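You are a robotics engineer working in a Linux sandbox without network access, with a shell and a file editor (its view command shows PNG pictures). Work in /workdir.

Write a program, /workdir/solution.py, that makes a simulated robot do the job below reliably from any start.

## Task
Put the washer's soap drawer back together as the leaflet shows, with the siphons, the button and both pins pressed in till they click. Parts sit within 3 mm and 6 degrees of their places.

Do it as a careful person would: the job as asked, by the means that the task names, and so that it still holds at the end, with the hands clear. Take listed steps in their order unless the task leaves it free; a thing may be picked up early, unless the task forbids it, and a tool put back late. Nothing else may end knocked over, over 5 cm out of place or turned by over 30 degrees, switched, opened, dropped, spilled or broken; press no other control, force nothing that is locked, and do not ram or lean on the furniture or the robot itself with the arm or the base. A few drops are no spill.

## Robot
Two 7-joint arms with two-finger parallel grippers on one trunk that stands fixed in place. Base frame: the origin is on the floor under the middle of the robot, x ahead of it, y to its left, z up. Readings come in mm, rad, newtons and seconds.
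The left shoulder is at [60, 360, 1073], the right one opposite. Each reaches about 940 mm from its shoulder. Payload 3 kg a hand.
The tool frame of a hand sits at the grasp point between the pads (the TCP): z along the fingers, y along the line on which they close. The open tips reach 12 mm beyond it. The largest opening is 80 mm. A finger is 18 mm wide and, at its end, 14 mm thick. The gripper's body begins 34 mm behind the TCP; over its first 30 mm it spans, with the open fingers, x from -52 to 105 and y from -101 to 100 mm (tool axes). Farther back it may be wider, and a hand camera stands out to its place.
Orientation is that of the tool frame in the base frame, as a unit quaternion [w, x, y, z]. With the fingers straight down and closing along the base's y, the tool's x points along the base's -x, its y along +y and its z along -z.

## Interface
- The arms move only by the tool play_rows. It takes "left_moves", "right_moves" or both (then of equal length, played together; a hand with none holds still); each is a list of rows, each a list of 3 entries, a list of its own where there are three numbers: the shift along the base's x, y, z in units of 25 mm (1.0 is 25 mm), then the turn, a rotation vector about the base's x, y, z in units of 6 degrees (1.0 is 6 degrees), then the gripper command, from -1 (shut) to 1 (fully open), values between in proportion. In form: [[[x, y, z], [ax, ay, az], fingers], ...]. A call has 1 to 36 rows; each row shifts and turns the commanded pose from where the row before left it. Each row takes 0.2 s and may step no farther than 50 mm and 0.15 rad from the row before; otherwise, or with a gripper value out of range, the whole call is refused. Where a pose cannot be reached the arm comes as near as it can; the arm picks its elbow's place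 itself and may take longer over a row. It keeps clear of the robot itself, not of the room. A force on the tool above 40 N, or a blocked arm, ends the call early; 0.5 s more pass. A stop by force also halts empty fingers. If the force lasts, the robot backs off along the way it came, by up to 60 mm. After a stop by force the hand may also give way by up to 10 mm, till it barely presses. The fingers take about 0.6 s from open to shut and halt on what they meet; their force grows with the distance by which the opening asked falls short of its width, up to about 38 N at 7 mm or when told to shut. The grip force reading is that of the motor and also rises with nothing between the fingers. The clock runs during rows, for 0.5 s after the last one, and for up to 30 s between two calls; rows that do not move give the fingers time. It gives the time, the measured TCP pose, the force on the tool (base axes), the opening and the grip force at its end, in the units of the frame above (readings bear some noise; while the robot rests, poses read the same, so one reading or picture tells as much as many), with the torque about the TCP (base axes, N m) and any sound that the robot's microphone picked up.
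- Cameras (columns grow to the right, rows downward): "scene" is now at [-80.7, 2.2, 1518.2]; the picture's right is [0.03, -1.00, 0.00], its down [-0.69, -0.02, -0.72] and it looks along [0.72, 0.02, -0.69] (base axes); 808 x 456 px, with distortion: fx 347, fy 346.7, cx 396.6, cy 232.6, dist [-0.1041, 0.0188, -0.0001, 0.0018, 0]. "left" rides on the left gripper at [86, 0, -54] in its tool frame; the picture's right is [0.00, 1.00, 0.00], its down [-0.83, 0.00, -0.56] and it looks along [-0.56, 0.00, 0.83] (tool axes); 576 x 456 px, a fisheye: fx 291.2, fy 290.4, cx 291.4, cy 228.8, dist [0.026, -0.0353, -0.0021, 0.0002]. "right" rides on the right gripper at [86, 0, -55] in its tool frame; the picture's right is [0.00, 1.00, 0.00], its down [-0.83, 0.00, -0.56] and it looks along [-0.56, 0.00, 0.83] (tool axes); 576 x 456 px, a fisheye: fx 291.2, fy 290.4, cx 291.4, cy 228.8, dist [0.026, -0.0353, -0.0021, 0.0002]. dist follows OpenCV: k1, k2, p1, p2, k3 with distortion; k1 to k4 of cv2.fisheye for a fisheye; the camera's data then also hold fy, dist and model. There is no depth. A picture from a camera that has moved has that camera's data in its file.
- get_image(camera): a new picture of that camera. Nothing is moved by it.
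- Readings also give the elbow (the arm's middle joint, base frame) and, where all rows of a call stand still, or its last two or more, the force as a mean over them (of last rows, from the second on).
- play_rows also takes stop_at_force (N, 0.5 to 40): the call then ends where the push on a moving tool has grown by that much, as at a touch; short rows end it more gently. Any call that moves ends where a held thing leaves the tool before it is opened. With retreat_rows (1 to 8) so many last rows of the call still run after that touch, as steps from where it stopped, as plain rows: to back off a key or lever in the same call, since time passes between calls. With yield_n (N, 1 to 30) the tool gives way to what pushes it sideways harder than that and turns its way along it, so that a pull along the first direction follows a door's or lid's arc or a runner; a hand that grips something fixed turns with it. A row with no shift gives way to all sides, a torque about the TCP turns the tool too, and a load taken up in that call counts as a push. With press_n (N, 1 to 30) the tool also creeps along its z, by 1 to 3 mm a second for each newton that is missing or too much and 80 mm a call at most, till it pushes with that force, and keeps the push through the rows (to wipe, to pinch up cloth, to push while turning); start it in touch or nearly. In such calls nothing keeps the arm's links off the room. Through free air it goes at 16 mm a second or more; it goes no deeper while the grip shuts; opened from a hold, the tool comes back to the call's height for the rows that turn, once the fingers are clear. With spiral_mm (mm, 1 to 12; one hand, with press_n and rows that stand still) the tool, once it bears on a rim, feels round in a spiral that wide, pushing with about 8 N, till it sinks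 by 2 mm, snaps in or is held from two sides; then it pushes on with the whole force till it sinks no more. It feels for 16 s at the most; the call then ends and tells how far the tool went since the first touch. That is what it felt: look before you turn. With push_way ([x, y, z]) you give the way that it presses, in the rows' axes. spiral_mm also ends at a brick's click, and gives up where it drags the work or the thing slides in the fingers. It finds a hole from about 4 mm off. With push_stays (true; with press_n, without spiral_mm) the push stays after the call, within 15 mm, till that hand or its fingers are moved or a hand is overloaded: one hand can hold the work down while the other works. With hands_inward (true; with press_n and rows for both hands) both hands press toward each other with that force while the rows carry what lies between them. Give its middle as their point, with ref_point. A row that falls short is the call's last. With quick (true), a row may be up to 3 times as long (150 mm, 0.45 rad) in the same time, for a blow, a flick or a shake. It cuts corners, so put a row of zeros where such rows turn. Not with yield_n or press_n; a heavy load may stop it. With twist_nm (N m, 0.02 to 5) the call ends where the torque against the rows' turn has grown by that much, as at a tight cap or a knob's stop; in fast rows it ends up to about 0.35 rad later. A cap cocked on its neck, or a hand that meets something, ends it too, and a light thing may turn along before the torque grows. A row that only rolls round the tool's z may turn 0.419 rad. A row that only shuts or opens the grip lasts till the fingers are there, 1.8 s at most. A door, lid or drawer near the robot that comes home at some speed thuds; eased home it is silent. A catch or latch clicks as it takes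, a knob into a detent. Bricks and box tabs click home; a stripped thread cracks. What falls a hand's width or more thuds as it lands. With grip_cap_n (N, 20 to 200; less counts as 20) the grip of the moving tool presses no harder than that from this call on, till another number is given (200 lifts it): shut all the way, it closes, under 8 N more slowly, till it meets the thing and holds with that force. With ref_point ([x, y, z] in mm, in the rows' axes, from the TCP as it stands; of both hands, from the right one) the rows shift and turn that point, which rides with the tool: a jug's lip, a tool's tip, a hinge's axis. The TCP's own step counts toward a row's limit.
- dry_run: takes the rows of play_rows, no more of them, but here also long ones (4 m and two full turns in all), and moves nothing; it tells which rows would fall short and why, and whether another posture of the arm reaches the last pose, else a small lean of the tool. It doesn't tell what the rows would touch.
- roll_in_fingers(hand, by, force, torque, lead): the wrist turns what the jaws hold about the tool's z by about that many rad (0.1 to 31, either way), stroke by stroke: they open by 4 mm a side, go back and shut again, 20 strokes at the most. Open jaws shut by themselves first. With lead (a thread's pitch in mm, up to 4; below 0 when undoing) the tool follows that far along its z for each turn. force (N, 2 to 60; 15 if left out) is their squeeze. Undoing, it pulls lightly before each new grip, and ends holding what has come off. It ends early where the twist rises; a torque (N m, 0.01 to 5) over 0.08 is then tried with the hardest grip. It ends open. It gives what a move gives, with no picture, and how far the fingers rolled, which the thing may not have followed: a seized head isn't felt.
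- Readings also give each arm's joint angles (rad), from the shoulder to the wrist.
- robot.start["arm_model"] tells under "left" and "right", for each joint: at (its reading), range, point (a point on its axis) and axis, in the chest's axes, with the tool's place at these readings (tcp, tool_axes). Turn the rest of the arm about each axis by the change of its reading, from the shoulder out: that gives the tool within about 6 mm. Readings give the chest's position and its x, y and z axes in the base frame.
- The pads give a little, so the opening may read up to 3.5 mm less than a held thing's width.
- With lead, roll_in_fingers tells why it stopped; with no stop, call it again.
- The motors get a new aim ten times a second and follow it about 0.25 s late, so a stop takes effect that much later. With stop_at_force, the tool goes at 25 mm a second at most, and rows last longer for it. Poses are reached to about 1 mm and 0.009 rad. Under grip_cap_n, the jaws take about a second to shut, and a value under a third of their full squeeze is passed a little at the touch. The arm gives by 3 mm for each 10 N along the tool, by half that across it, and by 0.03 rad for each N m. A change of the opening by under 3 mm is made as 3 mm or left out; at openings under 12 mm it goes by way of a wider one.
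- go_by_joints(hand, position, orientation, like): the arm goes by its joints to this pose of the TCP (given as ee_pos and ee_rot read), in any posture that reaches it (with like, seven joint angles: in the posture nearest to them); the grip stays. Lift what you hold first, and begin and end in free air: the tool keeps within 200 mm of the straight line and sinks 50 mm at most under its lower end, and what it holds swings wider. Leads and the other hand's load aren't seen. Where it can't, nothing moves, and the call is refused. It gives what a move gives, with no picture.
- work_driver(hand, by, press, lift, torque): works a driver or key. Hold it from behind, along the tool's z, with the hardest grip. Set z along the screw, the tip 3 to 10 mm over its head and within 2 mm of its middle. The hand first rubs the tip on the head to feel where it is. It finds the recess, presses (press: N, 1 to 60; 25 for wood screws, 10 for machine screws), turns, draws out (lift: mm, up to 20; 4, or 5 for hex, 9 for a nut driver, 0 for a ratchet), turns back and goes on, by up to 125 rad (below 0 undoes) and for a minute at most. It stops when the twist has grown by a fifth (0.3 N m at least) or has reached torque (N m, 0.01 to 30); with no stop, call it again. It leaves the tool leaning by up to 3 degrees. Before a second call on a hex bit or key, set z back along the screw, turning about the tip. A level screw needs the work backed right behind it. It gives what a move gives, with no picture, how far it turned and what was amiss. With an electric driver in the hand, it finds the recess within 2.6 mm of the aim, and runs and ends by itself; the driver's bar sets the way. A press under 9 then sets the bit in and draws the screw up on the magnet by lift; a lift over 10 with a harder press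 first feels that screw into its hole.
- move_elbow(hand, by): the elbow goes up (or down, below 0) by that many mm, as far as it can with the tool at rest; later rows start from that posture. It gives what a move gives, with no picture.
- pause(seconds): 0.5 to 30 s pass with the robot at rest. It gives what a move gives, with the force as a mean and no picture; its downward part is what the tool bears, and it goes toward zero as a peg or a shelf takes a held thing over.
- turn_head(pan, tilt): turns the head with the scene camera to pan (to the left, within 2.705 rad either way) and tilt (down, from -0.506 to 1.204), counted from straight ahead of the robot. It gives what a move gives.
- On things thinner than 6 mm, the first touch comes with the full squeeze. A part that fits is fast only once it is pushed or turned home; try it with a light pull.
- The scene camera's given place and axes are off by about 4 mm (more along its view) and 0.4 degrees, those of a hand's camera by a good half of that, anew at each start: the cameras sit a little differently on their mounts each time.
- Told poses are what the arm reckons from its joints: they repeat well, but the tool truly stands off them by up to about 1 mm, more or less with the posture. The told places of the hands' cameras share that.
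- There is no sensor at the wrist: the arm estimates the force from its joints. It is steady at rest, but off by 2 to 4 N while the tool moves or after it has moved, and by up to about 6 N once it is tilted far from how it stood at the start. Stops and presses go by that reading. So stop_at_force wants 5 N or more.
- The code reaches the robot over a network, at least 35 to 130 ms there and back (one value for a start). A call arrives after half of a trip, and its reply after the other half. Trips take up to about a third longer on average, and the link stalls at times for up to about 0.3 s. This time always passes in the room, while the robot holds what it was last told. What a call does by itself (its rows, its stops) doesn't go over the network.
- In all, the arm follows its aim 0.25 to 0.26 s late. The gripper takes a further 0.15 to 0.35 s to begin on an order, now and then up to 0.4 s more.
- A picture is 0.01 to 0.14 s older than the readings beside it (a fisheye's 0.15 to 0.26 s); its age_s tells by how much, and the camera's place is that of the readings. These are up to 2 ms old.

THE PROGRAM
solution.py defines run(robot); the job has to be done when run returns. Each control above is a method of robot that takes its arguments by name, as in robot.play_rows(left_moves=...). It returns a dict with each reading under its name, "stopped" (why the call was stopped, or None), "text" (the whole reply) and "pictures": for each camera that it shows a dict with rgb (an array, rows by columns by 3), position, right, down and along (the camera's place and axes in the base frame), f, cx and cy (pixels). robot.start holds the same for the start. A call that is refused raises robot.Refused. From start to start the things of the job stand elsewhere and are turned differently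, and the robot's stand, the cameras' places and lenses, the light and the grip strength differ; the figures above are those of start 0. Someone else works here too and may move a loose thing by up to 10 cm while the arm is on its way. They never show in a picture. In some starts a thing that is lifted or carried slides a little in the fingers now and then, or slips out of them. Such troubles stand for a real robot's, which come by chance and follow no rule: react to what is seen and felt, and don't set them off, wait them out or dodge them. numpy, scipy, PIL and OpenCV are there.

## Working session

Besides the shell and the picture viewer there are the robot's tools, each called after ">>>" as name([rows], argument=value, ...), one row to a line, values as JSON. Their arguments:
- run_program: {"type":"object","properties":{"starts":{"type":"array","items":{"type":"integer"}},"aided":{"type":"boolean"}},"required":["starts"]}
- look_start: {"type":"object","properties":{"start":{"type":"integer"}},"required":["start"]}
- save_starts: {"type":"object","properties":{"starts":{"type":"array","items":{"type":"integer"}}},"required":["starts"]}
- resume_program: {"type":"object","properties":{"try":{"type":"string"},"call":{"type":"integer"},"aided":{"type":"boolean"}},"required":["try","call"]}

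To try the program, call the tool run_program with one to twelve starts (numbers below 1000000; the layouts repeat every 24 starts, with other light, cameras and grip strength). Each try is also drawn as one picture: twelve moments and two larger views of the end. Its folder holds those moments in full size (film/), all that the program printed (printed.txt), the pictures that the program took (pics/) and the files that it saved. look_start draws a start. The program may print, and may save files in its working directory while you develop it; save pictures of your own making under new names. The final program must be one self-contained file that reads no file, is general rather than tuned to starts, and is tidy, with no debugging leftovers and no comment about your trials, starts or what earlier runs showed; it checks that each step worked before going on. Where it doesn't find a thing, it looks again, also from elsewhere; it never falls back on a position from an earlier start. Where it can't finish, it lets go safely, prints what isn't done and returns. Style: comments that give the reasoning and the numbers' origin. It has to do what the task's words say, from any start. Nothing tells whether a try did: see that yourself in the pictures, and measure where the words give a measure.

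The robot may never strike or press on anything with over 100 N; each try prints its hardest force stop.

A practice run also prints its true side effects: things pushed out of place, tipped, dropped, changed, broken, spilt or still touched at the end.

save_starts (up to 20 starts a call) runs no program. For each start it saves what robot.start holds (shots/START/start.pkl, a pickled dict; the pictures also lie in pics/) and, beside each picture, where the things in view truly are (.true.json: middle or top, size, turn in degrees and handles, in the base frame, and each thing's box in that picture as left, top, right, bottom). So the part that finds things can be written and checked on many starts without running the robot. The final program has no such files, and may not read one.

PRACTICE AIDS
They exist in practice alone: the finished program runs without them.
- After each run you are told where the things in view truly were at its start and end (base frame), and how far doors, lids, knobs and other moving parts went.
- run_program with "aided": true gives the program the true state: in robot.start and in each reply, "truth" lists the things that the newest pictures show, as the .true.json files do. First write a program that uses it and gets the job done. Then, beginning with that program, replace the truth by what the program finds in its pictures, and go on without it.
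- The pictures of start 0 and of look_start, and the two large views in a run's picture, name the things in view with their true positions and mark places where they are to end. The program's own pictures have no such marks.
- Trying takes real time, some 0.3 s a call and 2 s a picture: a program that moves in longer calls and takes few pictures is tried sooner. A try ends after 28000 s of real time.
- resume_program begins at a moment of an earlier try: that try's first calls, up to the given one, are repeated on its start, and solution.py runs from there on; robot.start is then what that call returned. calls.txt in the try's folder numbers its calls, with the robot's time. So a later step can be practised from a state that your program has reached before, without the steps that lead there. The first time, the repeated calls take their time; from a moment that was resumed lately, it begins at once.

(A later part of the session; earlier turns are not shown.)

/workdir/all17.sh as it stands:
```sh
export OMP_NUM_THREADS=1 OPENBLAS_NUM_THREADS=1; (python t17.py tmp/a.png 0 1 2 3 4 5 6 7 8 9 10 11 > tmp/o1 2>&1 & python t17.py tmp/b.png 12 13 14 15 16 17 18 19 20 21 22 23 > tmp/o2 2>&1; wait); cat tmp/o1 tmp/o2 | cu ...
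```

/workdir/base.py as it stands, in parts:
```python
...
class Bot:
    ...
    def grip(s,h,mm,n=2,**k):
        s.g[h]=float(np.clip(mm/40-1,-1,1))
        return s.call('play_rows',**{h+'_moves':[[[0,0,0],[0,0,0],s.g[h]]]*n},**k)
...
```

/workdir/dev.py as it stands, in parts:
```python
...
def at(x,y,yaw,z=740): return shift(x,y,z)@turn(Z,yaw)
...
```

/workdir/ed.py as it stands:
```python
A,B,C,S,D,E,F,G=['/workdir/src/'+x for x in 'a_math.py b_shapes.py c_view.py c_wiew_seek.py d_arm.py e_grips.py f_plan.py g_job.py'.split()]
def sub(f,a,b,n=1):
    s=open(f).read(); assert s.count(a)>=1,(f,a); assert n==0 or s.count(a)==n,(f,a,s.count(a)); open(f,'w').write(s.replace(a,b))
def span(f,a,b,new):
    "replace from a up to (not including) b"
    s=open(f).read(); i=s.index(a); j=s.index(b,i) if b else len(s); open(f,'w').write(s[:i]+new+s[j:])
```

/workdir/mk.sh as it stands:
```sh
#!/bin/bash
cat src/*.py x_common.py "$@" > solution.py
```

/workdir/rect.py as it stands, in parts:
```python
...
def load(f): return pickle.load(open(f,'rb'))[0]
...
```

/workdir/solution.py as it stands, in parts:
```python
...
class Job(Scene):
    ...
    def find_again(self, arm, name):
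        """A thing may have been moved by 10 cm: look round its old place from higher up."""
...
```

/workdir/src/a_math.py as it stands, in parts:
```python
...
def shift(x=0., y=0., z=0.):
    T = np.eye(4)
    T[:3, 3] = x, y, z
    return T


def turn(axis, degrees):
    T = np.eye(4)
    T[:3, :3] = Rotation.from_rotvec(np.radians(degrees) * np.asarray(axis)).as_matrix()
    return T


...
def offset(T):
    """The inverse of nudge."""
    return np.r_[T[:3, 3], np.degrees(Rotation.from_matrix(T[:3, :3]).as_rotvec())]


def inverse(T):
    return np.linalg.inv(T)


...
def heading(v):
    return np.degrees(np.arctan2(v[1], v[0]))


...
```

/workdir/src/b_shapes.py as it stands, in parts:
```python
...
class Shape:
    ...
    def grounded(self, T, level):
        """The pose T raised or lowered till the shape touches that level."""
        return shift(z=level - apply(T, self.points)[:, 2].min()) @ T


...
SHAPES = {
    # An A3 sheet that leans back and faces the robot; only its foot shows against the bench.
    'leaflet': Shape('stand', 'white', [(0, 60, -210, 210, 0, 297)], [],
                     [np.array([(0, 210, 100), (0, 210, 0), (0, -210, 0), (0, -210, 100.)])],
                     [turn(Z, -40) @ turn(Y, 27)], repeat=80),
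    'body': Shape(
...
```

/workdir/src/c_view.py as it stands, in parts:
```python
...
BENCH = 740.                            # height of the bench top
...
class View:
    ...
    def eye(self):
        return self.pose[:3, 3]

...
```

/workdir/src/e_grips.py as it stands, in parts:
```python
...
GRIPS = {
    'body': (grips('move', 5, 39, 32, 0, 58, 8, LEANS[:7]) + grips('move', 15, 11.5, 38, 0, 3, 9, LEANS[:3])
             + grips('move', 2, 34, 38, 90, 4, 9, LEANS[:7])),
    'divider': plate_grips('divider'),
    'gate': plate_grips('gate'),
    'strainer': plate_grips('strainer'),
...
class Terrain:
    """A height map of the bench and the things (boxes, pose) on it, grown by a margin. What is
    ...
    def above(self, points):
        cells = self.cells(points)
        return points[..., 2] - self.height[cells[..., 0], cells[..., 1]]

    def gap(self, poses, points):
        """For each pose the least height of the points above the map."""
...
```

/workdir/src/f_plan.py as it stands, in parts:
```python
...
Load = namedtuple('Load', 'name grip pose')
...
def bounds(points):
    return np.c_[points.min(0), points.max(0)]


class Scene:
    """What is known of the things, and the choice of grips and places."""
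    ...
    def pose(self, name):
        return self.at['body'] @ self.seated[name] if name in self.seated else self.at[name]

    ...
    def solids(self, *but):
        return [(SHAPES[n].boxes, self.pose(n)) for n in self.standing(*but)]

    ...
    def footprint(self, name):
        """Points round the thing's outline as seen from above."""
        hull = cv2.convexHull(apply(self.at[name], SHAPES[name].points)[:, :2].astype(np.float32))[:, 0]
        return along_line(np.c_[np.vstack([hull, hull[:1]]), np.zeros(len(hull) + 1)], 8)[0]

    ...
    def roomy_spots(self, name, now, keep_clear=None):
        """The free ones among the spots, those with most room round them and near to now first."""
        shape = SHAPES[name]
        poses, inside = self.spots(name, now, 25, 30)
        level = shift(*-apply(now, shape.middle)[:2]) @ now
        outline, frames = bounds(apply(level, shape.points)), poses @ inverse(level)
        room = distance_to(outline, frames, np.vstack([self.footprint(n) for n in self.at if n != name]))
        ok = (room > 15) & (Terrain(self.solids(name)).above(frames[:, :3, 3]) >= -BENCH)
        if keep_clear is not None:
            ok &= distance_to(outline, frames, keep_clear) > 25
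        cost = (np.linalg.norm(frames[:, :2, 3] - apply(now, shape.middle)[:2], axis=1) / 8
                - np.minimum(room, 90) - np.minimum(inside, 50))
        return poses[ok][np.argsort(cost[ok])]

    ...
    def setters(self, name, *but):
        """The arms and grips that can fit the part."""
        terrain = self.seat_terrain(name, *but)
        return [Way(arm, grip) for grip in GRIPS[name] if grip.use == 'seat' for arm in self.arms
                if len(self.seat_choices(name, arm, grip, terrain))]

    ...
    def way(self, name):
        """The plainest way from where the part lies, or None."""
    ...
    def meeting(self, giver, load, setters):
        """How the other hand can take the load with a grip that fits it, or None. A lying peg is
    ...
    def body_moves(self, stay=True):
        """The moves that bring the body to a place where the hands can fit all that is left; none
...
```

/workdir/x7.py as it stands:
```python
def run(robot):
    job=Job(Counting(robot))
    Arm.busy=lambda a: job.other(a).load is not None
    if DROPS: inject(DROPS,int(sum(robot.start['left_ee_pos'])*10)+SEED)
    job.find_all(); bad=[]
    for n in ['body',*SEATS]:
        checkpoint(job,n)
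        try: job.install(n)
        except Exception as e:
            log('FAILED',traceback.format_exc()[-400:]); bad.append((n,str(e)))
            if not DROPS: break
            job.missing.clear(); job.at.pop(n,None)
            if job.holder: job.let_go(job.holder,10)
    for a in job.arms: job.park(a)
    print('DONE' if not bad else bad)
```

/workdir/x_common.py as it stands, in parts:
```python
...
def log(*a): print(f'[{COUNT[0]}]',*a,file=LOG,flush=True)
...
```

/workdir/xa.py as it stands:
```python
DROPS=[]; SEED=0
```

```bash
cd /workdir; python - <<'EOF'
from ed import *
sub(F,"(Terrain(self.solids(name)).above(frames[:, :3, 3]) >= -BENCH)","(Terrain(self.solids(name)).gap(poses, shape.middle[None]) > 0)")
EOF
bash all17.sh | grep -c .; grep FAIL tmp/o1 tmp/o2
cat > t29.py <<'EOF'
from dev import *
class FA:
    def __init__(s,n): s.name=n; s.load=None; s.side=1 if n=='left' else -1
def scene(s):
    K=pickle.load(open(f'tmp/known{s}.pkl','rb')); S=Scene([FA('left'),FA('right')]); S.at={k:SHAPES[k].grounded(v[1],746 if SHAPES[k].kind=='plate' else 740) for k,v in K.items()}; S.area=bounds(np.vstack([S.footprint(n) for n in S.at]))
    for m in S.body_moves(): S.at[m.name]=m.goal
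    return S
if __name__=='__main__':
  S=scene(8)
  for n in ('bleach siphon','button','first pin'):
    g=[g for g in GRIPS[n] if g.use=='pass'][0]
    for a in S.arms:
        t=time.time(); m=S.meeting(a,Load(n,g,inverse(g.pose)),S.setters(n))
        if m: tk=m.tool@inverse(g.pose)@m.roll@m.grip.pose; print(n,a.name,m.tool[:3,3],'z',m.tool[:3,2],'x',m.tool[:3,0],'taker z',tk[:3,2],'x',tk[:3,0],heading(m.roll[:3,0]),f'{time.time()-t:.1f}')
        else: print(n,a.name,None)
  for n,Rs in (('divider',[turn(Y,90)]),('strainer',[turn(Y,90)]),('bleach cup',[turn(X,180),turn(X,90),turn(Y,90)]),('bleach siphon',[turn(X,180),np.eye(4)]),('button',[turn(X,180)]),('first pin',[turn(X,180)]),('cover',[turn(X,180),turn(Y,168)]),('front',[turn(Y,90),turn(Y,-70)])):
    for R in Rs:
      for yaw in (0,70,160,250):
        old=S.at[n]; sp=S.roomy_spots(n,SHAPES[n].grounded(shift(560,0)@turn(Z,yaw)@R,740)); S.at[n]=SHAPES[n].grounded(shift(*sp[0][:2,3])@turn(Z,yaw)@R,740)
        t=time.time(); w=S.way(n); t=time.time()-t
        m=w and w.grip.use=='pinch' and S.meeting(w.arm,Load(n,w.grip,inverse(w.grip.pose)),S.setters(n))
        print(n,offset(R)[3:],yaw,S.at[n][:2,3],f'{t:.1f}s',w and (w.arm.name,w.grip.use,round(w.grip.width),round(w.grip.opening),w.grip.lean,w.grip.pose[:3,3].round()),m and (m.tool[:3,3].round(),m.tool[:3,2].round(1)))
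        S.at[n]=old
EOF
python t29.py 2>&1 | sed 's/array//g; s/np.float64//g'
```

```text
24
bleach siphon left [ 580. -100.  820.] z [ 0.   -0.64 -0.77] x [ 0.    0.77 -0.64] taker z [ 0.    0.72 -0.69] x [-1.    0.   -0.01] 89.99999999999999 0.3
bleach siphon right [ 540. -120.  820.] z [-0.    0.64 -0.77] x [-0.   -0.77 -0.64] taker z [-0.   -0.72 -0.69] x [-1.    0.    0.01] 89.99999999999999 0.3
button left [ 580. -100.  820.] z [ 0.   -0.68 -0.73] x [ 0.    0.73 -0.68] taker z [ 0.    0.74 -0.67] x [-1.    0.   -0.01] 89.99999999999999 0.3
button right [ 540. -120.  820.] z [-0.    0.68 -0.73] x [-0.   -0.73 -0.68] taker z [-0.   -0.74 -0.67] x [-1.    0.    0.01] 89.99999999999999 0.2
first pin left [ 580. -100.  820.] z [ 0.   -0.69 -0.72] x [ 0.    0.72 -0.69] taker z [ 0.    0.75 -0.66] x [-1.    0.   -0.01] 89.99999999999999 0.4
first pin right [ 540. -120.  820.] z [-0.    0.69 -0.72] x [-0.   -0.72 -0.69] taker z [-0.   -0.75 -0.66] x [-1.    0.    0.01] 89.99999999999999 0.5
divider [ 0. 90.  0.] 0 [ 739.57 -187.15] 0.7s ('right', 'pinch', 74, 80, 0, ([-11.,   0.,  30.])) (([600.,   0., 820.]), ([-0. ,  0.7, -0.7]))
divider [ 0. 90.  0.] 70 [ 750.69 -189.11] 0.7s ('right', 'pinch', 74, 80, 0, ([-11.,   0.,  30.])) (([600.,   0., 820.]), ([-0. ,  0.7, -0.7]))
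divider [ 0. 90.  0.] 160 [ 750.69 -189.11] 0.7s ('right', 'pinch', 74, 80, 0, ([-11.,   0.,  30.])) (([600.,   0., 820.]), ([-0. ,  0.7, -0.7]))
divider [ 0. 90.  0.] 250 [ 750.69 -189.11] 0.5s ('right', 'pinch', 74, 80, 0, ([-11.,   0.,  30.])) (([ 540., -140.,  820.]), ([ 0. ,  0.7, -0.7]))
strainer [ 0. 90.  0.] 0 [ 739.57 -251.65] 0.7s ('right', 'pinch', 74, 80, 0, ([-11.,   0.,  28.])) (([600.,   0., 820.]), ([-0. ,  0.7, -0.7]))
strainer [ 0. 90.  0.] 70 [ 759.02 -163.14] 0.6s ('right', 'pinch', 74, 80, 0, ([-11.,   0.,  28.])) (([600.,   0., 820.]), ([-0. ,  0.7, -0.7]))
strainer [ 0. 90.  0.] 160 [ 759.02 -163.14] 0.6s ('right', 'pinch', 74, 80, 0, ([-11.,   0.,  28.])) (([600.,   0., 820.]), ([-0. ,  0.7, -0.7]))
strainer [ 0. 90.  0.] 250 [ 759.02 -163.14] 0.8s ('right', 'pinch', 74, 80, 0, ([-11.,   0.,  28.])) (([ 540., -140.,  820.]), ([ 0. ,  0.7, -0.7]))
bleach cup [180.   0.   0.] 0 [ 739.57 -219.65] 0.7s ('right', 'pinch', 50, 62, 0, ([ 0., -0., 17.])) (([600.,   0., 895.]), ([-0.,  1., -0.]))
bleach cup [180.   0.   0.] 70 [ 739.57 -219.65] 0.6s ('right', 'pinch', 50, 62, 0, ([ 0., -0., 17.])) (([600.,   0., 895.]), ([0., 1., 0.]))
bleach cup [180.   0.   0.] 160 [ 739.57 -219.65] 0.6s ('right', 'pinch', 50, 62, 0, ([ 0., -0., 17.])) (([600.,   0., 895.]), ([-0.,  1., -0.]))
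bleach cup [180.   0.   0.] 250 [ 739.57 -219.65] 0.6s ('right', 'pinch', 50, 62, 0, ([ 0., -0., 17.])) (([600.,   0., 895.]), ([-0.,  1., -0.]))
bleach cup [90.  0.  0.] 0 [ 739.57 -197.65] 0.4s ('right', 'pinch', 62, 74, 0, ([ 0.,  1., 22.])) (([600.,   0., 820.]), ([-0. ,  0.7, -0.7]))
bleach cup [90.  0.  0.] 70 [ 732.05 -240.32] 0.4s ('right', 'pinch', 62, 74, 0, ([ 0.,  1., 22.])) (([600.,   0., 820.]), ([-0. ,  0.7, -0.7]))
bleach cup [90.  0.  0.] 160 [ 732.05 -240.32] 0.4s ('right', 'pinch', 62, 74, 0, ([ 0.,  1., 22.])) (([600.,   0., 820.]), ([-0. ,  0.7, -0.7]))
bleach cup [90.  0.  0.] 250 [ 732.05 -240.32] 0.4s ('right', 'pinch', 62, 74, 0, ([ 0.,  1., 22.])) (([600.,   0., 820.]), ([-0. ,  0.7, -0.7]))
bleach cup [ 0. 90.  0.] 0 [ 739.57 -241.65] 0.4s ('right', 'pinch', 50, 62, -15, ([-3., -0., 21.])) (([ 620., -160.,  820.]), ([-0. ,  0.8, -0.6]))
bleach cup [ 0. 90.  0.] 70 [ 747.1  -173.98] 0.4s ('right', 'pinch', 50, 62, -15, ([-3., -0., 21.])) (([ 620., -160.,  820.]), ([-0. ,  0.8, -0.6]))
bleach cup [ 0. 90.  0.] 160 [ 732.05 -240.32] 0.4s ('right', 'pinch', 50, 62, -15, ([-3., -0., 21.])) (([ 620., -160.,  820.]), ([-0. ,  0.8, -0.6]))
bleach cup [ 0. 90.  0.] 250 [ 732.05 -240.32] 0.5s ('right', 'pinch', 50, 62, -45, ([-4.,  0., 18.])) (([ 620., -160.,  845.]), ([ 0. ,  0.9, -0.4]))
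bleach siphon [180.   0.   0.] 0 [639.57 -44.65] 1.0s ('left', 'pinch', 18, 30, 0, ([ 0., -0., 24.])) (([ 540., -100.,  895.]), ([ 0., -1.,  0.]))
bleach siphon [180.   0.   0.] 70 [639.57 -44.65] 1.0s ('right', 'pinch', 18, 30, 0, ([ 0., -0., 24.])) (([ 560., -120.,  895.]), ([ 0.,  1., -0.]))
bleach siphon [180.   0.   0.] 160 [639.57 -44.65] 1.0s ('left', 'pinch', 18, 30, 0, ([ 0., -0., 24.])) (([ 540., -100.,  895.]), ([ 0., -1.,  0.]))
bleach siphon [180.   0.   0.] 250 [639.57 -44.65] 1.0s ('left', 'pinch', 18, 30, 0, ([ 0., -0., 24.])) (([ 540., -100.,  895.]), ([ 0., -1.,  0.]))
bleach siphon [0. 0. 0.] 0 [639.57 -44.65] 0.0s ('left', 'seat', 23, 37, 0, ([ 0.,  0., 55.])) False
bleach siphon [0. 0. 0.] 70 [639.57 -44.65] 0.0s ('right', 'seat', 23, 37, 0, ([ 0.,  0., 55.])) False
bleach siphon [0. 0. 0.] 160 [639.57 -44.65] 0.0s ('left', 'seat', 23, 37, 0, ([ 0.,  0., 55.])) False
bleach siphon [0. 0. 0.] 250 [639.57 -44.65] 0.0s ('left', 'seat', 23, 37, 0, ([ 0.,  0., 55.])) False
button [180.   0.   0.] 0 [ 739.57 -194.65] 3.9s ('right', 'pinch', 8, 20, 0, ([-0.,  0.,  3.])) (([ 560., -120.,  895.]), ([-0.,  1.,  0.]))
button [180.   0.   0.] 70 [ 739.57 -194.65] 3.8s ('right', 'pinch', 8, 20, 0, ([-0.,  0.,  3.])) (([ 560., -120.,  895.]), ([-0.,  1.,  0.]))
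button [180.   0.   0.] 160 [ 739.57 -194.65] 3.9s ('right', 'pinch', 8, 20, 0, ([-0.,  0.,  3.])) (([ 560., -120.,  895.]), ([-0.,  1.,  0.]))
button [180.   0.   0.] 250 [ 739.57 -194.65] 4.0s ('right', 'pinch', 8, 20, 0, ([-0.,  0.,  3.])) (([ 560., -120.,  895.]), ([-0.,  1.,  0.]))
first pin [180.   0.   0.] 0 [ 564.57 -144.65] 2.8s ('left', 'pinch', 6, 18, 0, ([-0., -0.,  5.])) (([620.,   0., 895.]), ([ 0., -1., -0.]))
first pin [180.   0.   0.] 70 [ 564.57 -144.65] 3.1s ('left', 'pinch', 6, 18, 0, ([-0., -0.,  5.])) (([620.,   0., 895.]), ([ 0., -1., -0.]))
first pin [180.   0.   0.] 160 [ 564.57 -144.65] 3.0s ('left', 'pinch', 6, 18, 0, ([-0., -0.,  5.])) (([620.,   0., 895.]), ([ 0., -1., -0.]))
first pin [180.   0.   0.] 250 [ 564.57 -144.65] 3.1s ('left', 'pinch', 6, 18, 0, ([-0., -0.,  5.])) (([620.,   0., 895.]), ([ 0., -1., -0.]))
cover [180.   0.   0.] 0 [814.57   5.35] 0.6s ('left', 'pinch', 54, 66, 15, ([-2.,  0., -2.])) (([ 580., -100.,  870.]), ([ 0. , -1. , -0.1]))
cover [180.   0.   0.] 70 [ 764.57 -194.65] 0.6s ('right', 'pinch', 54, 66, 0, ([ 7.,  0., -2.])) (([600.,   0., 895.]), ([0., 1., 0.]))
cover [180.   0.   0.] 160 [ 764.57 -194.65] 0.6s ('right', 'pinch', 54, 66, 0, ([ 7.,  0., -2.])) (([600.,   0., 895.]), ([-0.,  1., -0.]))
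cover [180.   0.   0.] 250 [ 764.57 -194.65] 0.6s ('right', 'pinch', 54, 66, 0, ([ 7.,  0., -2.])) (([600.,   0., 895.]), ([-0.,  1., -0.]))
cover [  0. 168.   0.] 0 [814.57   3.48] 0.6s ('left', 'pinch', 54, 66, -15, ([ 7.,  0., -2.])) (([620.,   0., 895.]), ([-0., -1., -0.]))
cover [  0. 168.   0.] 70 [ 766.42 -194.33] 0.5s ('right', 'pinch', 54, 66, 0, ([ 6.,  0., -3.])) (([ 560., -120.,  870.]), ([-0. ,  1. , -0.1]))
cover [  0. 168.   0.] 160 [ 766.42 -194.33] 0.5s ('right', 'pinch', 54, 66, 0, ([ 6.,  0., -3.])) (([ 560., -120.,  870.]), ([-0. ,  1. , -0.1]))
cover [  0. 168.   0.] 250 [ 766.42 -194.33] 0.5s ('right', 'pinch', 54, 66, 0, ([ 6.,  0., -3.])) (([ 540., -140.,  870.]), ([ 0. ,  1. , -0.1]))
front [ 0. 90.  0.] 0 [ 844.88 -202.15] 0.4s ('right', 'pinch', 56, 68, -15, ([-12.,   0.,  33.])) (([ 620., -160.,  820.]), ([-0.3,  0.8, -0.5]))
front [ 0. 90.  0.] 70 [ 752.6  -227.54] 0.3s ('right', 'pinch', 56, 68, 0, ([-11.,   0.,  37.])) (([ 620., -160.,  820.]), ([-0.4,  0.7, -0.6]))
front [ 0. 90.  0.] 160 [ 776.54 -186.76] 0.3s ('right', 'pinch', 56, 68, 0, ([-11.,   0.,  37.])) (([ 620., -160.,  820.]), ([ 0.4,  0.7, -0.6]))
front [ 0. 90.  0.] 250 [ 752.6  -252.54] 0.8s ('right', 'pinch', 3, 15, 15, ([-18., -30.,  56.])) (([ 540., -140.,  845.]), ([ 0.3,  0.8, -0.6]))
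front [  0. -70.   0.] 0 [ 784.12 -237.23] 1.3s ('right', 'pinch', 18, 30, -15, ([ 31., -23.,  31.])) (([ 620., -160.,  820.]), ([-0. ,  0.7, -0.7]))
front [  0. -70.   0.] 70 [ 776.6  -186.61] 1.0s ('left', 'pinch', 18, 30, 30, ([28., 33., 31.])) (([ 540., -160.,  820.]), ([-0.3, -0.7, -0.6]))
front [  0. -70.   0.] 160 [ 776.6  -186.61] 1.1s ('right', 'pinch', 18, 30, 30, ([28., 33., 31.])) (([ 620., -160.,  820.]), ([-0. ,  0.7, -0.7]))
front [  0. -70.   0.] 250 [ 776.6  -186.61] 1.5s ('right', 'pinch', 18, 30, 15, ([31., 24., 31.])) (([ 620., -160.,  820.]), ([-0. ,  0.7, -0.7]))
```

```bash
cd /workdir; echo "DROPS=list(SEATS); SEED=0" > xd.py; ./mk.sh xd.py x7.py; python -c "import ast;ast.parse(open('solution.py').read())"
```

```text
(no output)
```

>>> run_program(starts=[32,38], aided=true)

```text
start 32: the program ran to its end; ended at 4581 s after 2043 calls; force stops 1, the hardest at 40 N; side effects: none; picture: runs/022_start32/film.png
truly, at the start (base frame, mm): soap drawer body middle [594.0, 128.0, 772.0], turned -174.0 degrees; strainer middle [724.0, 355.0, 778.0], turned -87.0 degrees; gel gate middle [726.0, 305.0, 779.0], turned -87.0 degrees; prewash divider middle [722.0, 405.0, 778.0], turned -87.0 degrees; softener cup middle [584.0, 319.0, 762.0], turned -64.0 degrees; bleach cup middle [491.0, 420.0, 762.0], turned -94.0 degrees; cup cover middle [812.0, 78.0, 749.0], turned -110.0 degrees; drawer front middle [852.0, -335.0, 775.0], turned 169.0 degrees; softener siphon middle [522.0, -12.0, 751.0], turned -85.0 degrees; bleach siphon middle [697.0, -71.0, 751.0], turned 162.0 degrees; release button middle [498.0, -304.0, 751.0], turned -100.0 degrees; locking pin middle [639.0, -408.0, 748.0], turned -88.0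 degrees; locking pin middle [618.0, -161.0, 748.0], turned 109.0 degrees; draining block middle [724.0, 355.0, 751.0], turned -87.0 degrees; pin holder middle [680.0, -350.0, 752.0], turned -90.0 degrees
truly, at the end (base frame, mm): soap drawer body middle [598.0, 128.0, 772.0], turned -174.0 degrees; strainer middle [690.0, 166.0, 776.0], turned -174.0 degrees; gel gate middle [624.0, 158.0, 777.0], turned 6.0 degrees; prewash divider middle [564.0, 152.0, 777.0], turned -174.0 degrees; softener cup middle [621.0, 11.0, 764.0], turned 41.0 degrees; bleach cup middle [569.0, 87.0, 766.0], turned 6.0 degrees; cup cover middle [604.0, 90.0, 804.0], turned -174.0 degrees; drawer front middle [481.0, 117.0, 775.0], turned -174.0 degrees; softener siphon middle [636.0, 93.0, 771.0], turned 173.0 degrees; bleach siphon middle [569.0, 87.0, 782.0], turned -180.0 degrees; release button middle [704.0, 100.0, 794.0], turned -119.0 degrees; locking pin middle [529.0, -118.0, 756.0], turned -110.0 degrees; locking pin middle [501.0, 77.0, 796.0], turned 108.0 degrees
[('strainer', 'the strainer could not be fitted'), ('softener cup', 'the softener cup could not be fitted'), ('bleach siphon', 'the bleach siphon could not be fitted'), ('second pin', 'the second pin could not be fitted')]

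start 38: the program ran to its end; ended at 4131 s after 2075 calls; force stops 0; side effects: none; picture: runs/022_start38/film.png
truly, at the start (base frame, mm): soap drawer body middle [524.0, 65.0, 772.0], turned 26.0 degrees; strainer middle [708.0, 343.0, 778.0], turned -105.0 degrees; gel gate middle [695.0, 295.0, 779.0], turned -105.0 degrees; prewash divider middle [721.0, 391.0, 778.0], turned -105.0 degrees; softener cup middle [718.0, -11.0, 762.0], turned 122.0 degrees; bleach cup middle [482.0, 377.0, 762.0], turned -117.0 degrees; cup cover middle [693.0, -217.0, 749.0], turned -11.0 degrees; drawer front middle [410.0, -149.0, 775.0], turned 1.0 degrees; softener siphon middle [695.0, -434.0, 751.0], turned 179.0 degrees; bleach siphon middle [556.0, -423.0, 751.0], turned -169.0 degrees; release button middle [856.0, -284.0, 751.0], turned -26.0 degrees; locking pin middle [769.0, -343.0, 748.0], turned -110.0 degrees; locking pin middle [549.0, -98.0, 748.0], turned -40.0 degrees; pin holder middle [630.0, -350.0, 752.0], turned -90.0 degrees; draining block middle [708.0, 343.0, 751.0], turned -105.0 degrees
truly, at the end (base frame, mm): soap drawer body middle [642.0, 154.0, 775.0], turned 173.0 degrees; strainer middle [740.0, 169.0, 781.0], turned -7.0 degrees; gel gate middle [674.0, 178.0, 781.0], turned 173.0 degrees; softener cup middle [715.0, -13.0, 762.0], turned 124.0 degrees; bleach cup middle [605.0, 120.0, 768.0], turned -7.0 degrees; cup cover middle [638.0, 116.0, 807.0], turned -7.0 degrees; drawer front middle [410.0, -148.0, 775.0], turned 1.0 degrees; softener siphon middle [670.0, 111.0, 774.0], turned -125.0 degrees; bleach siphon middle [604.0, 120.0, 784.0], turned 171.0 degrees; release button middle [968.0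, -341.0, 754.0], turned -27.0 degrees; locking pin middle [546.0, 208.0, 795.0], turned 71.0 degrees; locking pin middle [536.0, 125.0, 795.0], turned -163.0 degrees; pin holder middle [630.0, -350.0, 752.0], turned -90.0 degrees
[('divider', 'the divider could not be fitted'), ('bleach cup', 'the bleach cup could not be fitted'), ('softener cup', 'the softener cup could not be fitted'), ('bleach siphon', 'the bleach siphon could not be fitted'), ('button', 'the button could not be fitted'), ('front', 'the front could not be fitted')]
```

```bash
cd /workdir; grep -E "INJECT|AGAIN|TROUBLE|FAILED|SEATED|\] way|snapped|tilt " runs/022_start32/log.txt | sed 's/array//g' | cut -c1-210 | awk '{k=$2 $3 $4 $5; c[k]++; if (c[k]<=4) print}' | head -130
```

```text
[31] INJECT drop divider [561.8 151.  843.9]
[31] TROUBLE the divider slipped out of the fingers
[39] AGAIN divider v004 0.76 [562.6 152.6 800.8] tilt 61 in body [ 34.  -27.9  60.8] true [(([563., 152., 800.]), 61)]
[39] way divider right pinch w3 o15 lean30 [-0.   6.5 21.8] [-0. -1.  0.]
[72] SEATED divider v015 0.94 0.94/48 [ 0.6  0.3 -0.1] true [(([ 35.7, -27.1,  37. ]), 0)]
[88] INJECT drop gate [620.3 157.5 823.6]
[88] TROUBLE the gate slipped out of the fingers
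[96] AGAIN gate v021 0.55 [619.3 158.1 777.7] tilt 0 in body [-23.9 -28.5  37.7] true [(([619., 158., 777.]), 0)]
[116] SEATED gate v030 1.00 1.00/53 [-0.8 -0.4 -0.1] true [(([-24.4, -27.7,  37. ]), 0)]
[132] INJECT drop strainer [686.4 164.6 821.4]
[132] TROUBLE the strainer slipped out of the fingers
[140] AGAIN strainer v036 0.20 [687.2 166.1 782.7] tilt 5 in body [-91.9 -29.   42.7] true [(([687., 165., 776.]), 0)]
[161] TROUBLE the strainer was not found
[169] AGAIN strainer v040 0.06 [764.1 818.7 771.4] tilt 61 in body [-230.3 -671.5   31.4] true [(([687., 165., 776.]), 0)]
[188] TROUBLE the strainer was not found
[196] AGAIN strainer v044 0.08 [350.9 533.2 770.2] tilt 97 in body [ 208.1 -426.4   30.2] true [(([687., 165., 776.]), 0)]
[217] TROUBLE the strainer was not found
[225] AGAIN strainer v048 0.09 [352.4 525.5 770.6] tilt 95 in body [ 207.3 -418.6   30.6] true [(([687., 165., 776.]), 0)]
[244] TROUBLE the strainer was not found
[254] AGAIN strainer v052 0.06 [439.6 781.8 767.7] tilt 55 in body [  96.2 -665.4   27.7] true [(([687., 165., 776.]), 0)]
[283] AGAIN strainer v056 0.03 [805.3 807.5 760.4] tilt 59 in body [-270.3 -656.4   20.4] true [(([687., 165., 776.]), 0)]
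[310] AGAIN strainer v060 0.05 [783.3 819.7 767.3] tilt 59 in body [-249.5 -670.6   27.3] true [(([687., 165., 776.]), 0)]
[339] AGAIN strainer v064 0.02 [817.6 775.8 767.5] tilt 125 in body [-279.5 -623.7   27.5] true [(([687., 165., 776.]), 0)]
[366] AGAIN strainer v068 0.04 [783.5 826.4 758.7] tilt 99 in body [-250.4 -677.3   18.7] true [(([687., 165., 776.]), 0)]
[395] AGAIN strainer v072 0.03 [811.3 826.4 763.1] tilt 100 in body [-278.  -674.6   23.1] true [(([687., 165., 776.]), 0)]
[422] AGAIN strainer v076 0.04 [774.1 825.4 760.6] tilt 89 in body [-240.9 -677.2   20.6] true [(([687., 165., 776.]), 0)]
[451] AGAIN strainer v080 0.05 [809.2 825.6 764.4] tilt 96 in body [-275.9 -674.    24.4] true [(([687., 165., 776.]), 0)]
[478] AGAIN strainer v084 0.06 [433.1 776.7 771.8] tilt 51 in body [ 103.2 -661.    31.8] true [(([687., 165., 776.]), 0)]
[509] AGAIN strainer v088 0.05 [767.7 820.8 762.5] tilt 56 in body [-234.1 -673.2   22.5] true [(([687., 165., 776.]), 0)]
[536] AGAIN strainer v092 0.09 [350.9 529.5 771. ] tilt 96 in body [ 208.4 -422.7   31. ] true [(([687., 165., 776.]), 0)]
[565] AGAIN strainer v096 0.05 [605.5 821.2 763.6] tilt 59 in body [ -72.7 -689.    23.6] true [(([687., 165., 776.]), 0)]
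[592] AGAIN strainer v100 0.06 [345.8 533.4 773.5] tilt 45 in body [ 213.1 -427.1   33.5] true [(([687., 165., 776.]), 0)]
[621] AGAIN strainer v104 0.05 [625.3 818.7 777.1] tilt 57 in body [ -92.2 -684.6   37.1] true [(([687., 165., 776.]), 0)]
[648] AGAIN strainer v108 0.02 [773.8 820.1 764.9] tilt 95 in body [-240.2 -671.9   24.9] true [(([687., 165., 776.]), 0)]
[677] AGAIN strainer v112 0.06 [347.7 541.6 769. ] tilt 41 in body [ 210.4 -435.    29. ] true [(([687., 165., 776.]), 0)]
[706] AGAIN strainer v116 0.05 [651.2 819.2 772.5] tilt 60 in body [-118.  -682.7   32.5] true [(([687., 165., 776.]), 0)]
[735] AGAIN strainer v120 0.07 [427.5 781.8 766.1] tilt 52 in body [ 108.3 -666.6   26.1] true [(([687., 165., 776.]), 0)]
[754] FAILED Traceback (most recent call last):
[764] INJECT drop bleach cup [543.2 189.  852.7]
[764] TROUBLE the bleach cup slipped out of the fingers
[772] AGAIN bleach cup v125 0.68 [516.4 236.3 765.3] tilt 1 in body [  71.5 -115.1   25.3] true [(([516., 237., 762.]), 0)]
[792] SEATED bleach cup v135 1.00 1.00/78 [-1.4 -2.5 -0.6] true [(([36. , 36.4, 26. ]), 0)]
[802] INJECT drop softener cup [622.1 141.9 852.6]
[802] TROUBLE the softener cup slipped out of the fingers
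[810] AGAIN softener cup v137 0.30 [661.9 171.  783.8] tilt 7 in body [-68.4 -36.9  43.8] true [(([652., 170., 774.]), 88)]
[831] TROUBLE the softener cup was not found
[839] AGAIN softener cup v141 0.31 [659.8 170.2 782.9] tilt 11 in body [-66.3 -36.3  42.9] true [(([652., 170., 774.]), 88)]
[839] way softener cup left pinch w51 o63 lean0 [ 3.5 -0.  49.6] [ 0.2  0.  -1. ]
[859] AGAIN softener cup v146 0.33 [538.5 313.6 764.7] tilt 165 in body [  40.6 -190.7   24.7] true [(([538., 316., 770.]), 88)]
[859] way softener cup left pinch w50 o62 lean0 [ 1.6 -0.  18. ] [-0.3  0.   1. ]
[861] TROUBLE the softener cup was not where it had been
[870] AGAIN softener cup v151 0.37 [538.3 317.  769.5] tilt 156 in body [  40.4 -194.1   29.5] true [(([538., 316., 770.]), 88)]
[870] way softener cup left pinch w50 o62 lean0 [ 1.1 -0.  21.1] [-0.4  0.   0.9]
[886] TROUBLE the fingers met something on the way to the softener cup
[895] TROUBLE the fingers met something on the way to the softener cup
[909] AGAIN softener cup v161 0.32 [544.8 323.1 759.5] tilt 180 in body [  33.4 -199.6   19.5] true [(([540., 323., 770.]), 88)]
[909] way softener cup left pinch w50 o62 lean0 [ 0.4 -0.  17.3] [0. 0. 1.]
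[912] TROUBLE the softener cup was not where it had been
[920] AGAIN softener cup v166 0.41 [539.8 329.  775.3] tilt 172 in body [  37.8 -205.9   35.3] true [(([540., 323., 770.]), 88)]
[936] TROUBLE the fingers met something on the way to the softener cup
[945] TROUBLE the fingers met something on the way to the softener cup
[958] AGAIN softener cup v176 0.38 [541.1 354.3 774.6] tilt 179 in body [  34.1 -231.    34.6] true [(([541., 347., 770.]), 88)]
[983] FAILED Traceback (most recent call last):
[1002] tilt bleach siphon v187 0.71/98 [-0.2 -0.4 -0.6 -0.  -0.5  0. ]
[1014] INJECT drop bleach siphon [566.1  87.3 778.8]
[1014] TROUBLE the bleach siphon slipped out of the fingers
[1025] AGAIN bleach siphon v192 0.15 [567.3  88.8 787.1] tilt 3 in body [34.8 37.9 47.1] true [(([567.,  87., 782.]), 0)]
[1044] TROUBLE the bleach siphon was not found
[1052] AGAIN bleach siphon v196 0.14 [567.3  88.6 786.6] tilt 2 in body [34.9 38.1 46.6] true [(([567.,  87., 782.]), 0)]
[1071] TROUBLE the bleach siphon was not found
[1081] AGAIN bleach siphon v200 0.25 [566.   87.2 779.6] tilt 1 in body [36.3 39.3 39.6] true [(([567.,  87., 782.]), 0)]
[1100] TROUBLE the bleach siphon was not found
[1108] AGAIN bleach siphon v204 0.16 [566.6  87.5 780.9] tilt 3 in body [35.6 39.1 40.9] true [(([567.,  87., 782.]), 0)]
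[1135] AGAIN bleach siphon v208 0.15 [567.1  88.4 787.4] tilt 2 in body [35.1 38.2 47.4] true [(([567.,  87., 782.]), 0)]
[1166] AGAIN bleach siphon v212 0.25 [566.5  88.  782.2] tilt 1 in body [35.7 38.5 42.2] true [(([567.,  87., 782.]), 0)]
[1193] AGAIN bleach siphon v216 0.14 [567.   88.4 787.7] tilt 3 in body [35.1 38.2 47.7] true [(([567.,  87., 782.]), 0)]
[1224] AGAIN bleach siphon v220 0.25 [566.4  88.  781.1] tilt 1 in body [35.8 38.6 41.1] true [(([567.,  87., 782.]), 0)]
[1251] AGAIN bleach siphon v224 0.16 [567.1  88.2 789.2] tilt 3 in body [35.  38.4 49.2] true [(([567.,  87., 782.]), 0)]
[1280] AGAIN bleach siphon v228 0.14 [567.6  88.8 791.9] tilt 4 in body [34.5 37.9 51.9] true [(([567.,  87., 782.]), 0)]
[1309] AGAIN bleach siphon v232 0.23 [566.2  87.6 780.9] tilt 1 in body [36.  38.9 40.9] true [(([567.,  87., 782.]), 0)]
[1338] AGAIN bleach siphon v236 0.16 [567.2  88.7 787.8] tilt 1 in body [34.9 37.9 47.8] true [(([567.,  87., 782.]), 0)]
[1367] AGAIN bleach siphon v240 0.24 [566.2  88.  781.7] tilt 1 in body [35.9 38.6 41.7] true [(([567.,  87., 782.]), 0)]
[1396] AGAIN bleach siphon v244 0.16 [567.   88.6 787.6] tilt 3 in body [35.1 38.  47.6] true [(([567.,  87., 782.]), 0)]
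[1423] AGAIN bleach siphon v248 0.15 [567.9  86.7 796.4] tilt 5 in body [34.4 40.  56.4] true [(([567.,  87., 782.]), 0)]
[1454] AGAIN bleach siphon v252 0.25 [566.3  87.4 782.1] tilt 2 in body [35.9 39.2 42.1] true [(([567.,  87., 782.]), 0)]
[1481] AGAIN bleach siphon v256 0.16 [566.7  87.8 781.9] tilt 2 in body [35.5 38.8 41.9] true [(([567.,  87., 782.]), 0)]
[1512] AGAIN bleach siphon v260 0.26 [566.2  87.8 781.2] tilt 2 in body [36.  38.8 41.2] true [(([567.,  87., 782.]), 0)]
[1539] AGAIN bleach siphon v264 0.17 [567.   88.4 788.7] tilt 2 in body [35.1 38.2 48.7] true [(([567.,  87., 782.]), 0)]
[1568] AGAIN bleach siphon v268 0.13 [566.   86.5 777.2] tilt 2 in body [36.3 40.  37.2] true [(([567.,  87., 782.]), 0)]
[1597] AGAIN bleach siphon v272 0.24 [566.2  87.8 782.1] tilt 2 in body [35.9 38.8 42.1] true [(([567.,  87., 782.]), 0)]
[1618] FAILED Traceback (most recent call last):
[1635] tilt softener siphon v278 0.81/105 [0.1 0.2 0.3 0.  0.3 0. ]
[1661] snapped False
[1662] SEATED softener siphon v283 0.40 0.46/82 [-0.  -0.1 -0.2] true [(([-31.6,  39.2,  31. ]), 0)]
[1662] way cover left seat w12 o28 lean10 [ 0.   0.  20.4] [-0.  -0.2 -1. ]
[1671] TROUBLE the cover slipped out of the fingers
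[1679] AGAIN cover v285 0.73 [780.1  78.8 751.7] tilt 0 in body [-177.    65.3   11.7] true [(([781.,  79., 749.]), 0)]
[1699] SEATED cover v294 0.87 0.88/335 [-0.6  0.4 -0.1] true [(([ 1.2, 39.3, 64. ]), 0)]
[1718] tilt button v297 0.82/49 [ 1.6 -0.6  1.7  0.  -1.1 -0. ]
[1728] INJECT drop button [702.2  99.  799.1]
[1728] TROUBLE the button slipped out of the fingers
[1737] AGAIN button v302 0.77 [700.9  98.6 795.9] tilt 2 in body [-97.2  39.   55.9] true [(([701.,  99., 795.]), 0)]
[1768] snapped True
[1769] SEATED button v313 0.97 1.00/32 [0.7 0.  0. ] true [(([-99.4,  38.4,  54. ]), 0)]
[1790] SEATED front v319 0.98 0.98/261 [-0.8 -0.6 -0. ] true [(([120.7,   1.6,  35. ]), 0)]
[1808] tilt first pin v322 0.73/45 [ 0.3 -0.2  0.4 -0.  -1.4 -0. ]
[1826] snapped True
[1827] SEATED first pin v327 0.95 0.98/41 [-0.3 -0.3  0.1] true [(([ 17.1, 538.9,   8. ]), 92), (([105.8,  42.5,  56. ]), 1)]
[1851] INJECT drop second pin [ 564.9 -245.1  768.7]
[1851] TROUBLE the second pin slipped out of the fingers
[1862] AGAIN second pin v332 0.61 [ 581.9 -229.6  757.3] tilt 180 in body [ 56.  355.7  17.3] true [(([ 581., -230.,  756.]), 180), (([501.,  77., 796.]), 1)]
[1862] way second pin left pinch w6 o18 lean0 [-0.  -0.   5.5] [0. 0. 1.]
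[1882] tilt second pin v339 0.86/51 [ 0.1 -0.3  0.7 -0.   1.6  0. ]
[1886] TROUBLE the right arm cannot get there: it found no way there; nothing moved
[1888] TROUBLE the right arm cannot get there: it found no way there; nothing moved
[1903] AGAIN second pin v340 0.33 [ 523.7 -110.7  749.1] tilt 92 in body [102.  231.5   9.1] true [(([ 529., -118.,  756.]), 180), (([501.,  77., 796.]), 1)]
[1908] TROUBLE the second pin was not where it had been
[1919] AGAIN second pin v345 0.31 [ 539.1 -113.7  748.6] tilt 92 in body [ 87.  236.1   8.6] true [(([ 529., -118.,  756.]), 180), (([501.,  77., 796.]), 1)]
[1922] TROUBLE the second pin was not where it had been
[1933] AGAIN second pin v350 0.31 [ 524.2 -109.2  748.8] tilt 92 in body [101.3 230.2   8.8] true [(([ 529., -118.,  756.]), 180), (([501.,  77., 796.]), 1)]
[1936] TROUBLE the second pin was not where it had been
[1945] AGAIN second pin v355 0.29 [ 523.4 -110.4  748.9] tilt 92 in body [102.2 231.3   8.9] true [(([ 529., -118.,  756.]), 180), (([501.,  77., 796.]), 1)]
[1972] AGAIN second pin v359 0.31 [ 523.5 -110.2  748.7] tilt 92 in body [102.2 231.    8.7] true [(([ 529., -118.,  756.]), 180), (([501.,  77., 796.]), 1)]
[1988] AGAIN second pin v364 0.31 [ 538.3 -122.1  749. ] tilt 92 in body [ 88.6 244.3   9. ] true [(([ 529., -118.,  756.]), 180), (([501.,  77., 796.]), 1)]
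[2002] AGAIN second pin v369 0.29 [ 521.2 -121.1  748.7] tilt 92 in body [105.6 241.7   8.7] true [(([ 529., -118.,  756.]), 180), (([501.,  77., 796.]), 1)]
[2029] AGAIN second pin v373 0.31 [ 533.5 -124.5  748.8] tilt 92 in body [ 93.6 246.2   8.8] true [(([ 529., -118.,  756.]), 180), (([501.,  77., 796.]), 1)]
[2039] AGAIN second pin v378 0.31 [ 536.1 -110.2  749. ] tilt 92 in body [ 89.7 232.3   9. ] true [(([ 529., -118.,  756.]), 180), (([501.,  77., 796.]), 1)]
[2042] FAILED Traceback (most recent call last):
```

```bash
cd /workdir; cat > lg.sh <<'EOF'
#!/bin/bash
# short view of a log
grep -E "INJECT|AGAIN|TROUBLE|FAILED|SEATED|\] way|snapped False" runs/$1*/log.txt | grep -v "slipped out" | sed 's/array//g; s/[()]//g; s/  */ /g' | cut -c1-170 | awk -v m=${2:-3} '{k=$2 $3 ($4 ~ /^v[0-9]/ ? "" : $4) ($2=="TROUBLE" ? $5 $6 : ""); c[k]++; if (c[k]<=m) print}'
EOF
chmod +x lg.sh; ./lg.sh 022_start38 3
```

```text
[30] INJECT drop divider [651.1 241.4 867.9]
[38] AGAIN divider v002 0.80 [683.5 138.7 740.4] tilt 90 in body [178.6 -4.1 0.4] true [[683., 138., 741.], 90]
[184] AGAIN body v034 0.89 [521.8 128.8 766.6] tilt 0 in body [-1.2 3.5 26.6] true [[522., 128., 772.], 0]
[305] AGAIN body v060 0.88 [517.9 173.8 766.7] tilt 0 in body [ 3. -5.6 26.7] true [[518., 173., 772.], 0]
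[319] FAILED Traceback most recent call last:
[336] INJECT drop gate [535.9 129.7 776.6]
[344] AGAIN gate v072 0.63 [534.8 130.1 776.4] tilt 0 in body [-24.5 -26.6 36.4] true [[535., 130., 777.], 0]
[365] SEATED gate v081 1.00 1.00/56 [-0.8 -0.5 -0.1] true [[-25.9, -28. , 37. ], 0]
[376] INJECT drop strainer [611.2 175.5 843.2]
[384] AGAIN strainer v083 0.88 [605.4 203.1 741.5] tilt 90 in body [ 36.5 -108. 1.5] true [[606., 202., 741.], 90]
[384] way strainer left pinch w74 o80 lean0 [-10.6 0. 28. ] [ 1. 0. -0.]
[402] TROUBLE the fingers closed to 0.0 mm on the strainer, not 26
[413] TROUBLE the fingers closed to 0.0 mm on the strainer, not 26
[426] AGAIN strainer v093 0.78 [707.5 162.7 744.2] tilt 86 in body [ -19.1 -202.7 4.2] true [[708., 162., 744.], 87]
[426] way strainer left pinch w74 o80 lean0 [-12.1 0. 20.8] [ 1. 0. -0.1]
[458] SEATED strainer v104 0.83 0.83/46 [3.5 0.1 0.9] true [[-93.2, -28.4, 36. ], 0]
[471] INJECT drop bleach cup [460.4 178.7 843.6]
[479] AGAIN bleach cup v106 0.48 [459.9 177. 765.5] tilt 3 in body [33.8 40.2 25.5] true [[460., 178., 766.], 0]
[497] TROUBLE the bleach cup was not where it had been
[505] AGAIN bleach cup v114 0.21 [598.6 119.9 801.6] tilt 99 in body [42.8 39.6 61.6] true [[607., 118., 768.], 1]
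[524] TROUBLE the bleach cup was not found
[532] AGAIN bleach cup v118 0.20 [599.4 119.4 800.5] tilt 98 in body [41.9 40. 60.5] true [[607., 118., 768.], 1]
[551] TROUBLE the bleach cup was not found
[1040] FAILED Traceback most recent call last:
[1049] INJECT drop softener cup [710.3 6.3 833.7]
[1057] AGAIN softener cup v191 0.84 [711.8 -11.5 762. ] tilt 0 in body [-83.7 158.2 22. ] true [[712., -12., 762.], 0]
[1066] TROUBLE the left hand did not get to its place stopped in row 2 left hand: the held thing left the tool; the commanded pose is now the measured one
[1075] AGAIN softener cup v196 0.87 [714.5 -11.4 762.8] tilt 0 in body [-86.4 157.9 22.8] true [[714., -12., 762.], 0]
[1086] TROUBLE the left arm cannot get there: it found no way there; nothing moved
[1088] TROUBLE the left arm cannot get there: it found no way there; nothing moved
[1090] TROUBLE the left arm cannot get there: it found no way there; nothing moved
[1118] FAILED Traceback most recent call last:
[1147] INJECT drop bleach siphon [606. 119.1 819.9]
[1155] AGAIN bleach siphon v208 0.21 [605. 105.3 788.5] tilt 98 in body [35.6 52.6 48.5] true [[606., 118., 784.], 1]
[1174] TROUBLE the bleach siphon was not found
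[1184] AGAIN bleach siphon v212 0.25 [606.6 118.8 780.4] tilt 2 in body [35.6 39.1 40.4] true [[606., 118., 784.], 1]
[1203] TROUBLE the bleach siphon was not found
[1211] AGAIN bleach siphon v216 0.18 [607.1 119.2 781.7] tilt 2 in body [35.2 38.7 41.7] true [[606., 118., 784.], 1]
[1232] TROUBLE the bleach siphon was not found
[1746] INJECT drop softener siphon [519.1 -74.2 812.7]
[1754] AGAIN softener siphon v293 0.90 [ 523.5 -161.7 750.4] tilt 86 in body [ 85.3 327.4 10.4] true [[ 523., -162., 750.], 87]
[1800] snapped False
[1801] SEATED softener siphon v306 0.44 0.49/79 [-1.4 0.7 -0.2] true [[-30.7, 40.2, 35. ], 1]
[1811] INJECT drop cover [661.4 -16.1 828.3]
[1819] AGAIN cover v308 0.91 [670.2 -72.4 749.6] tilt 0 in body [-48.2 223.7 9.6] true [[670., -73., 749.], 0]
[1840] SEATED cover v317 0.60 0.64/394 [ 1.2 3. -1.2] true [[ 2.9, 40. , 67. ], 1]
[1851] TROUBLE the right arm cannot get there: it found no way there; nothing moved
[1853] TROUBLE the right arm cannot get there: it found no way there; nothing moved
[1855] TROUBLE the right arm cannot get there: it found no way there; nothing moved
[1898] way front left seat w8 o24 lean10 [ 6.9 0. 72.9] [ 0. 0.2 -1. ]
[1900] way front left seat w8 o24 lean10 [ 6.9 0. 72.9] [ 0. 0.2 -1. ]
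[1902] way front left seat w8 o24 lean10 [ 6.9 0. 72.9] [ 0. 0.2 -1. ]
[1963] INJECT drop first pin [519.8 -57.7 791.4]
[1972] AGAIN first pin v320 0.69 [529. -66.8 748.7] tilt 92 in body [ 89.7 234. 8.7] true [[ 769., -343., 748.], 92, [529., -67., 748.], 92]
[2013] SEATED first pin v331 0.95 1.00/41 [-1. -0.3 -0. ] true [[-187.1, 475.8, 8. ], 92, [104.1, 41.6, 55. ], 0]
[2023] INJECT drop second pin [ 637.5 -185.8 790.4]
[2031] AGAIN second pin v333 0.70 [ 713. -202.5 747.9] tilt 90 in body [-112.9 344. 7.9] true [[ 713., -203., 748.], 92, [538., 126., 795.], 0]
[2074] SEATED second pin v344 1.00 1.00/40 [1.4 0.7 0. ] true [[105.8, -40.8, 55. ], 0, [106.1, 42.8, 55. ], 1]
```

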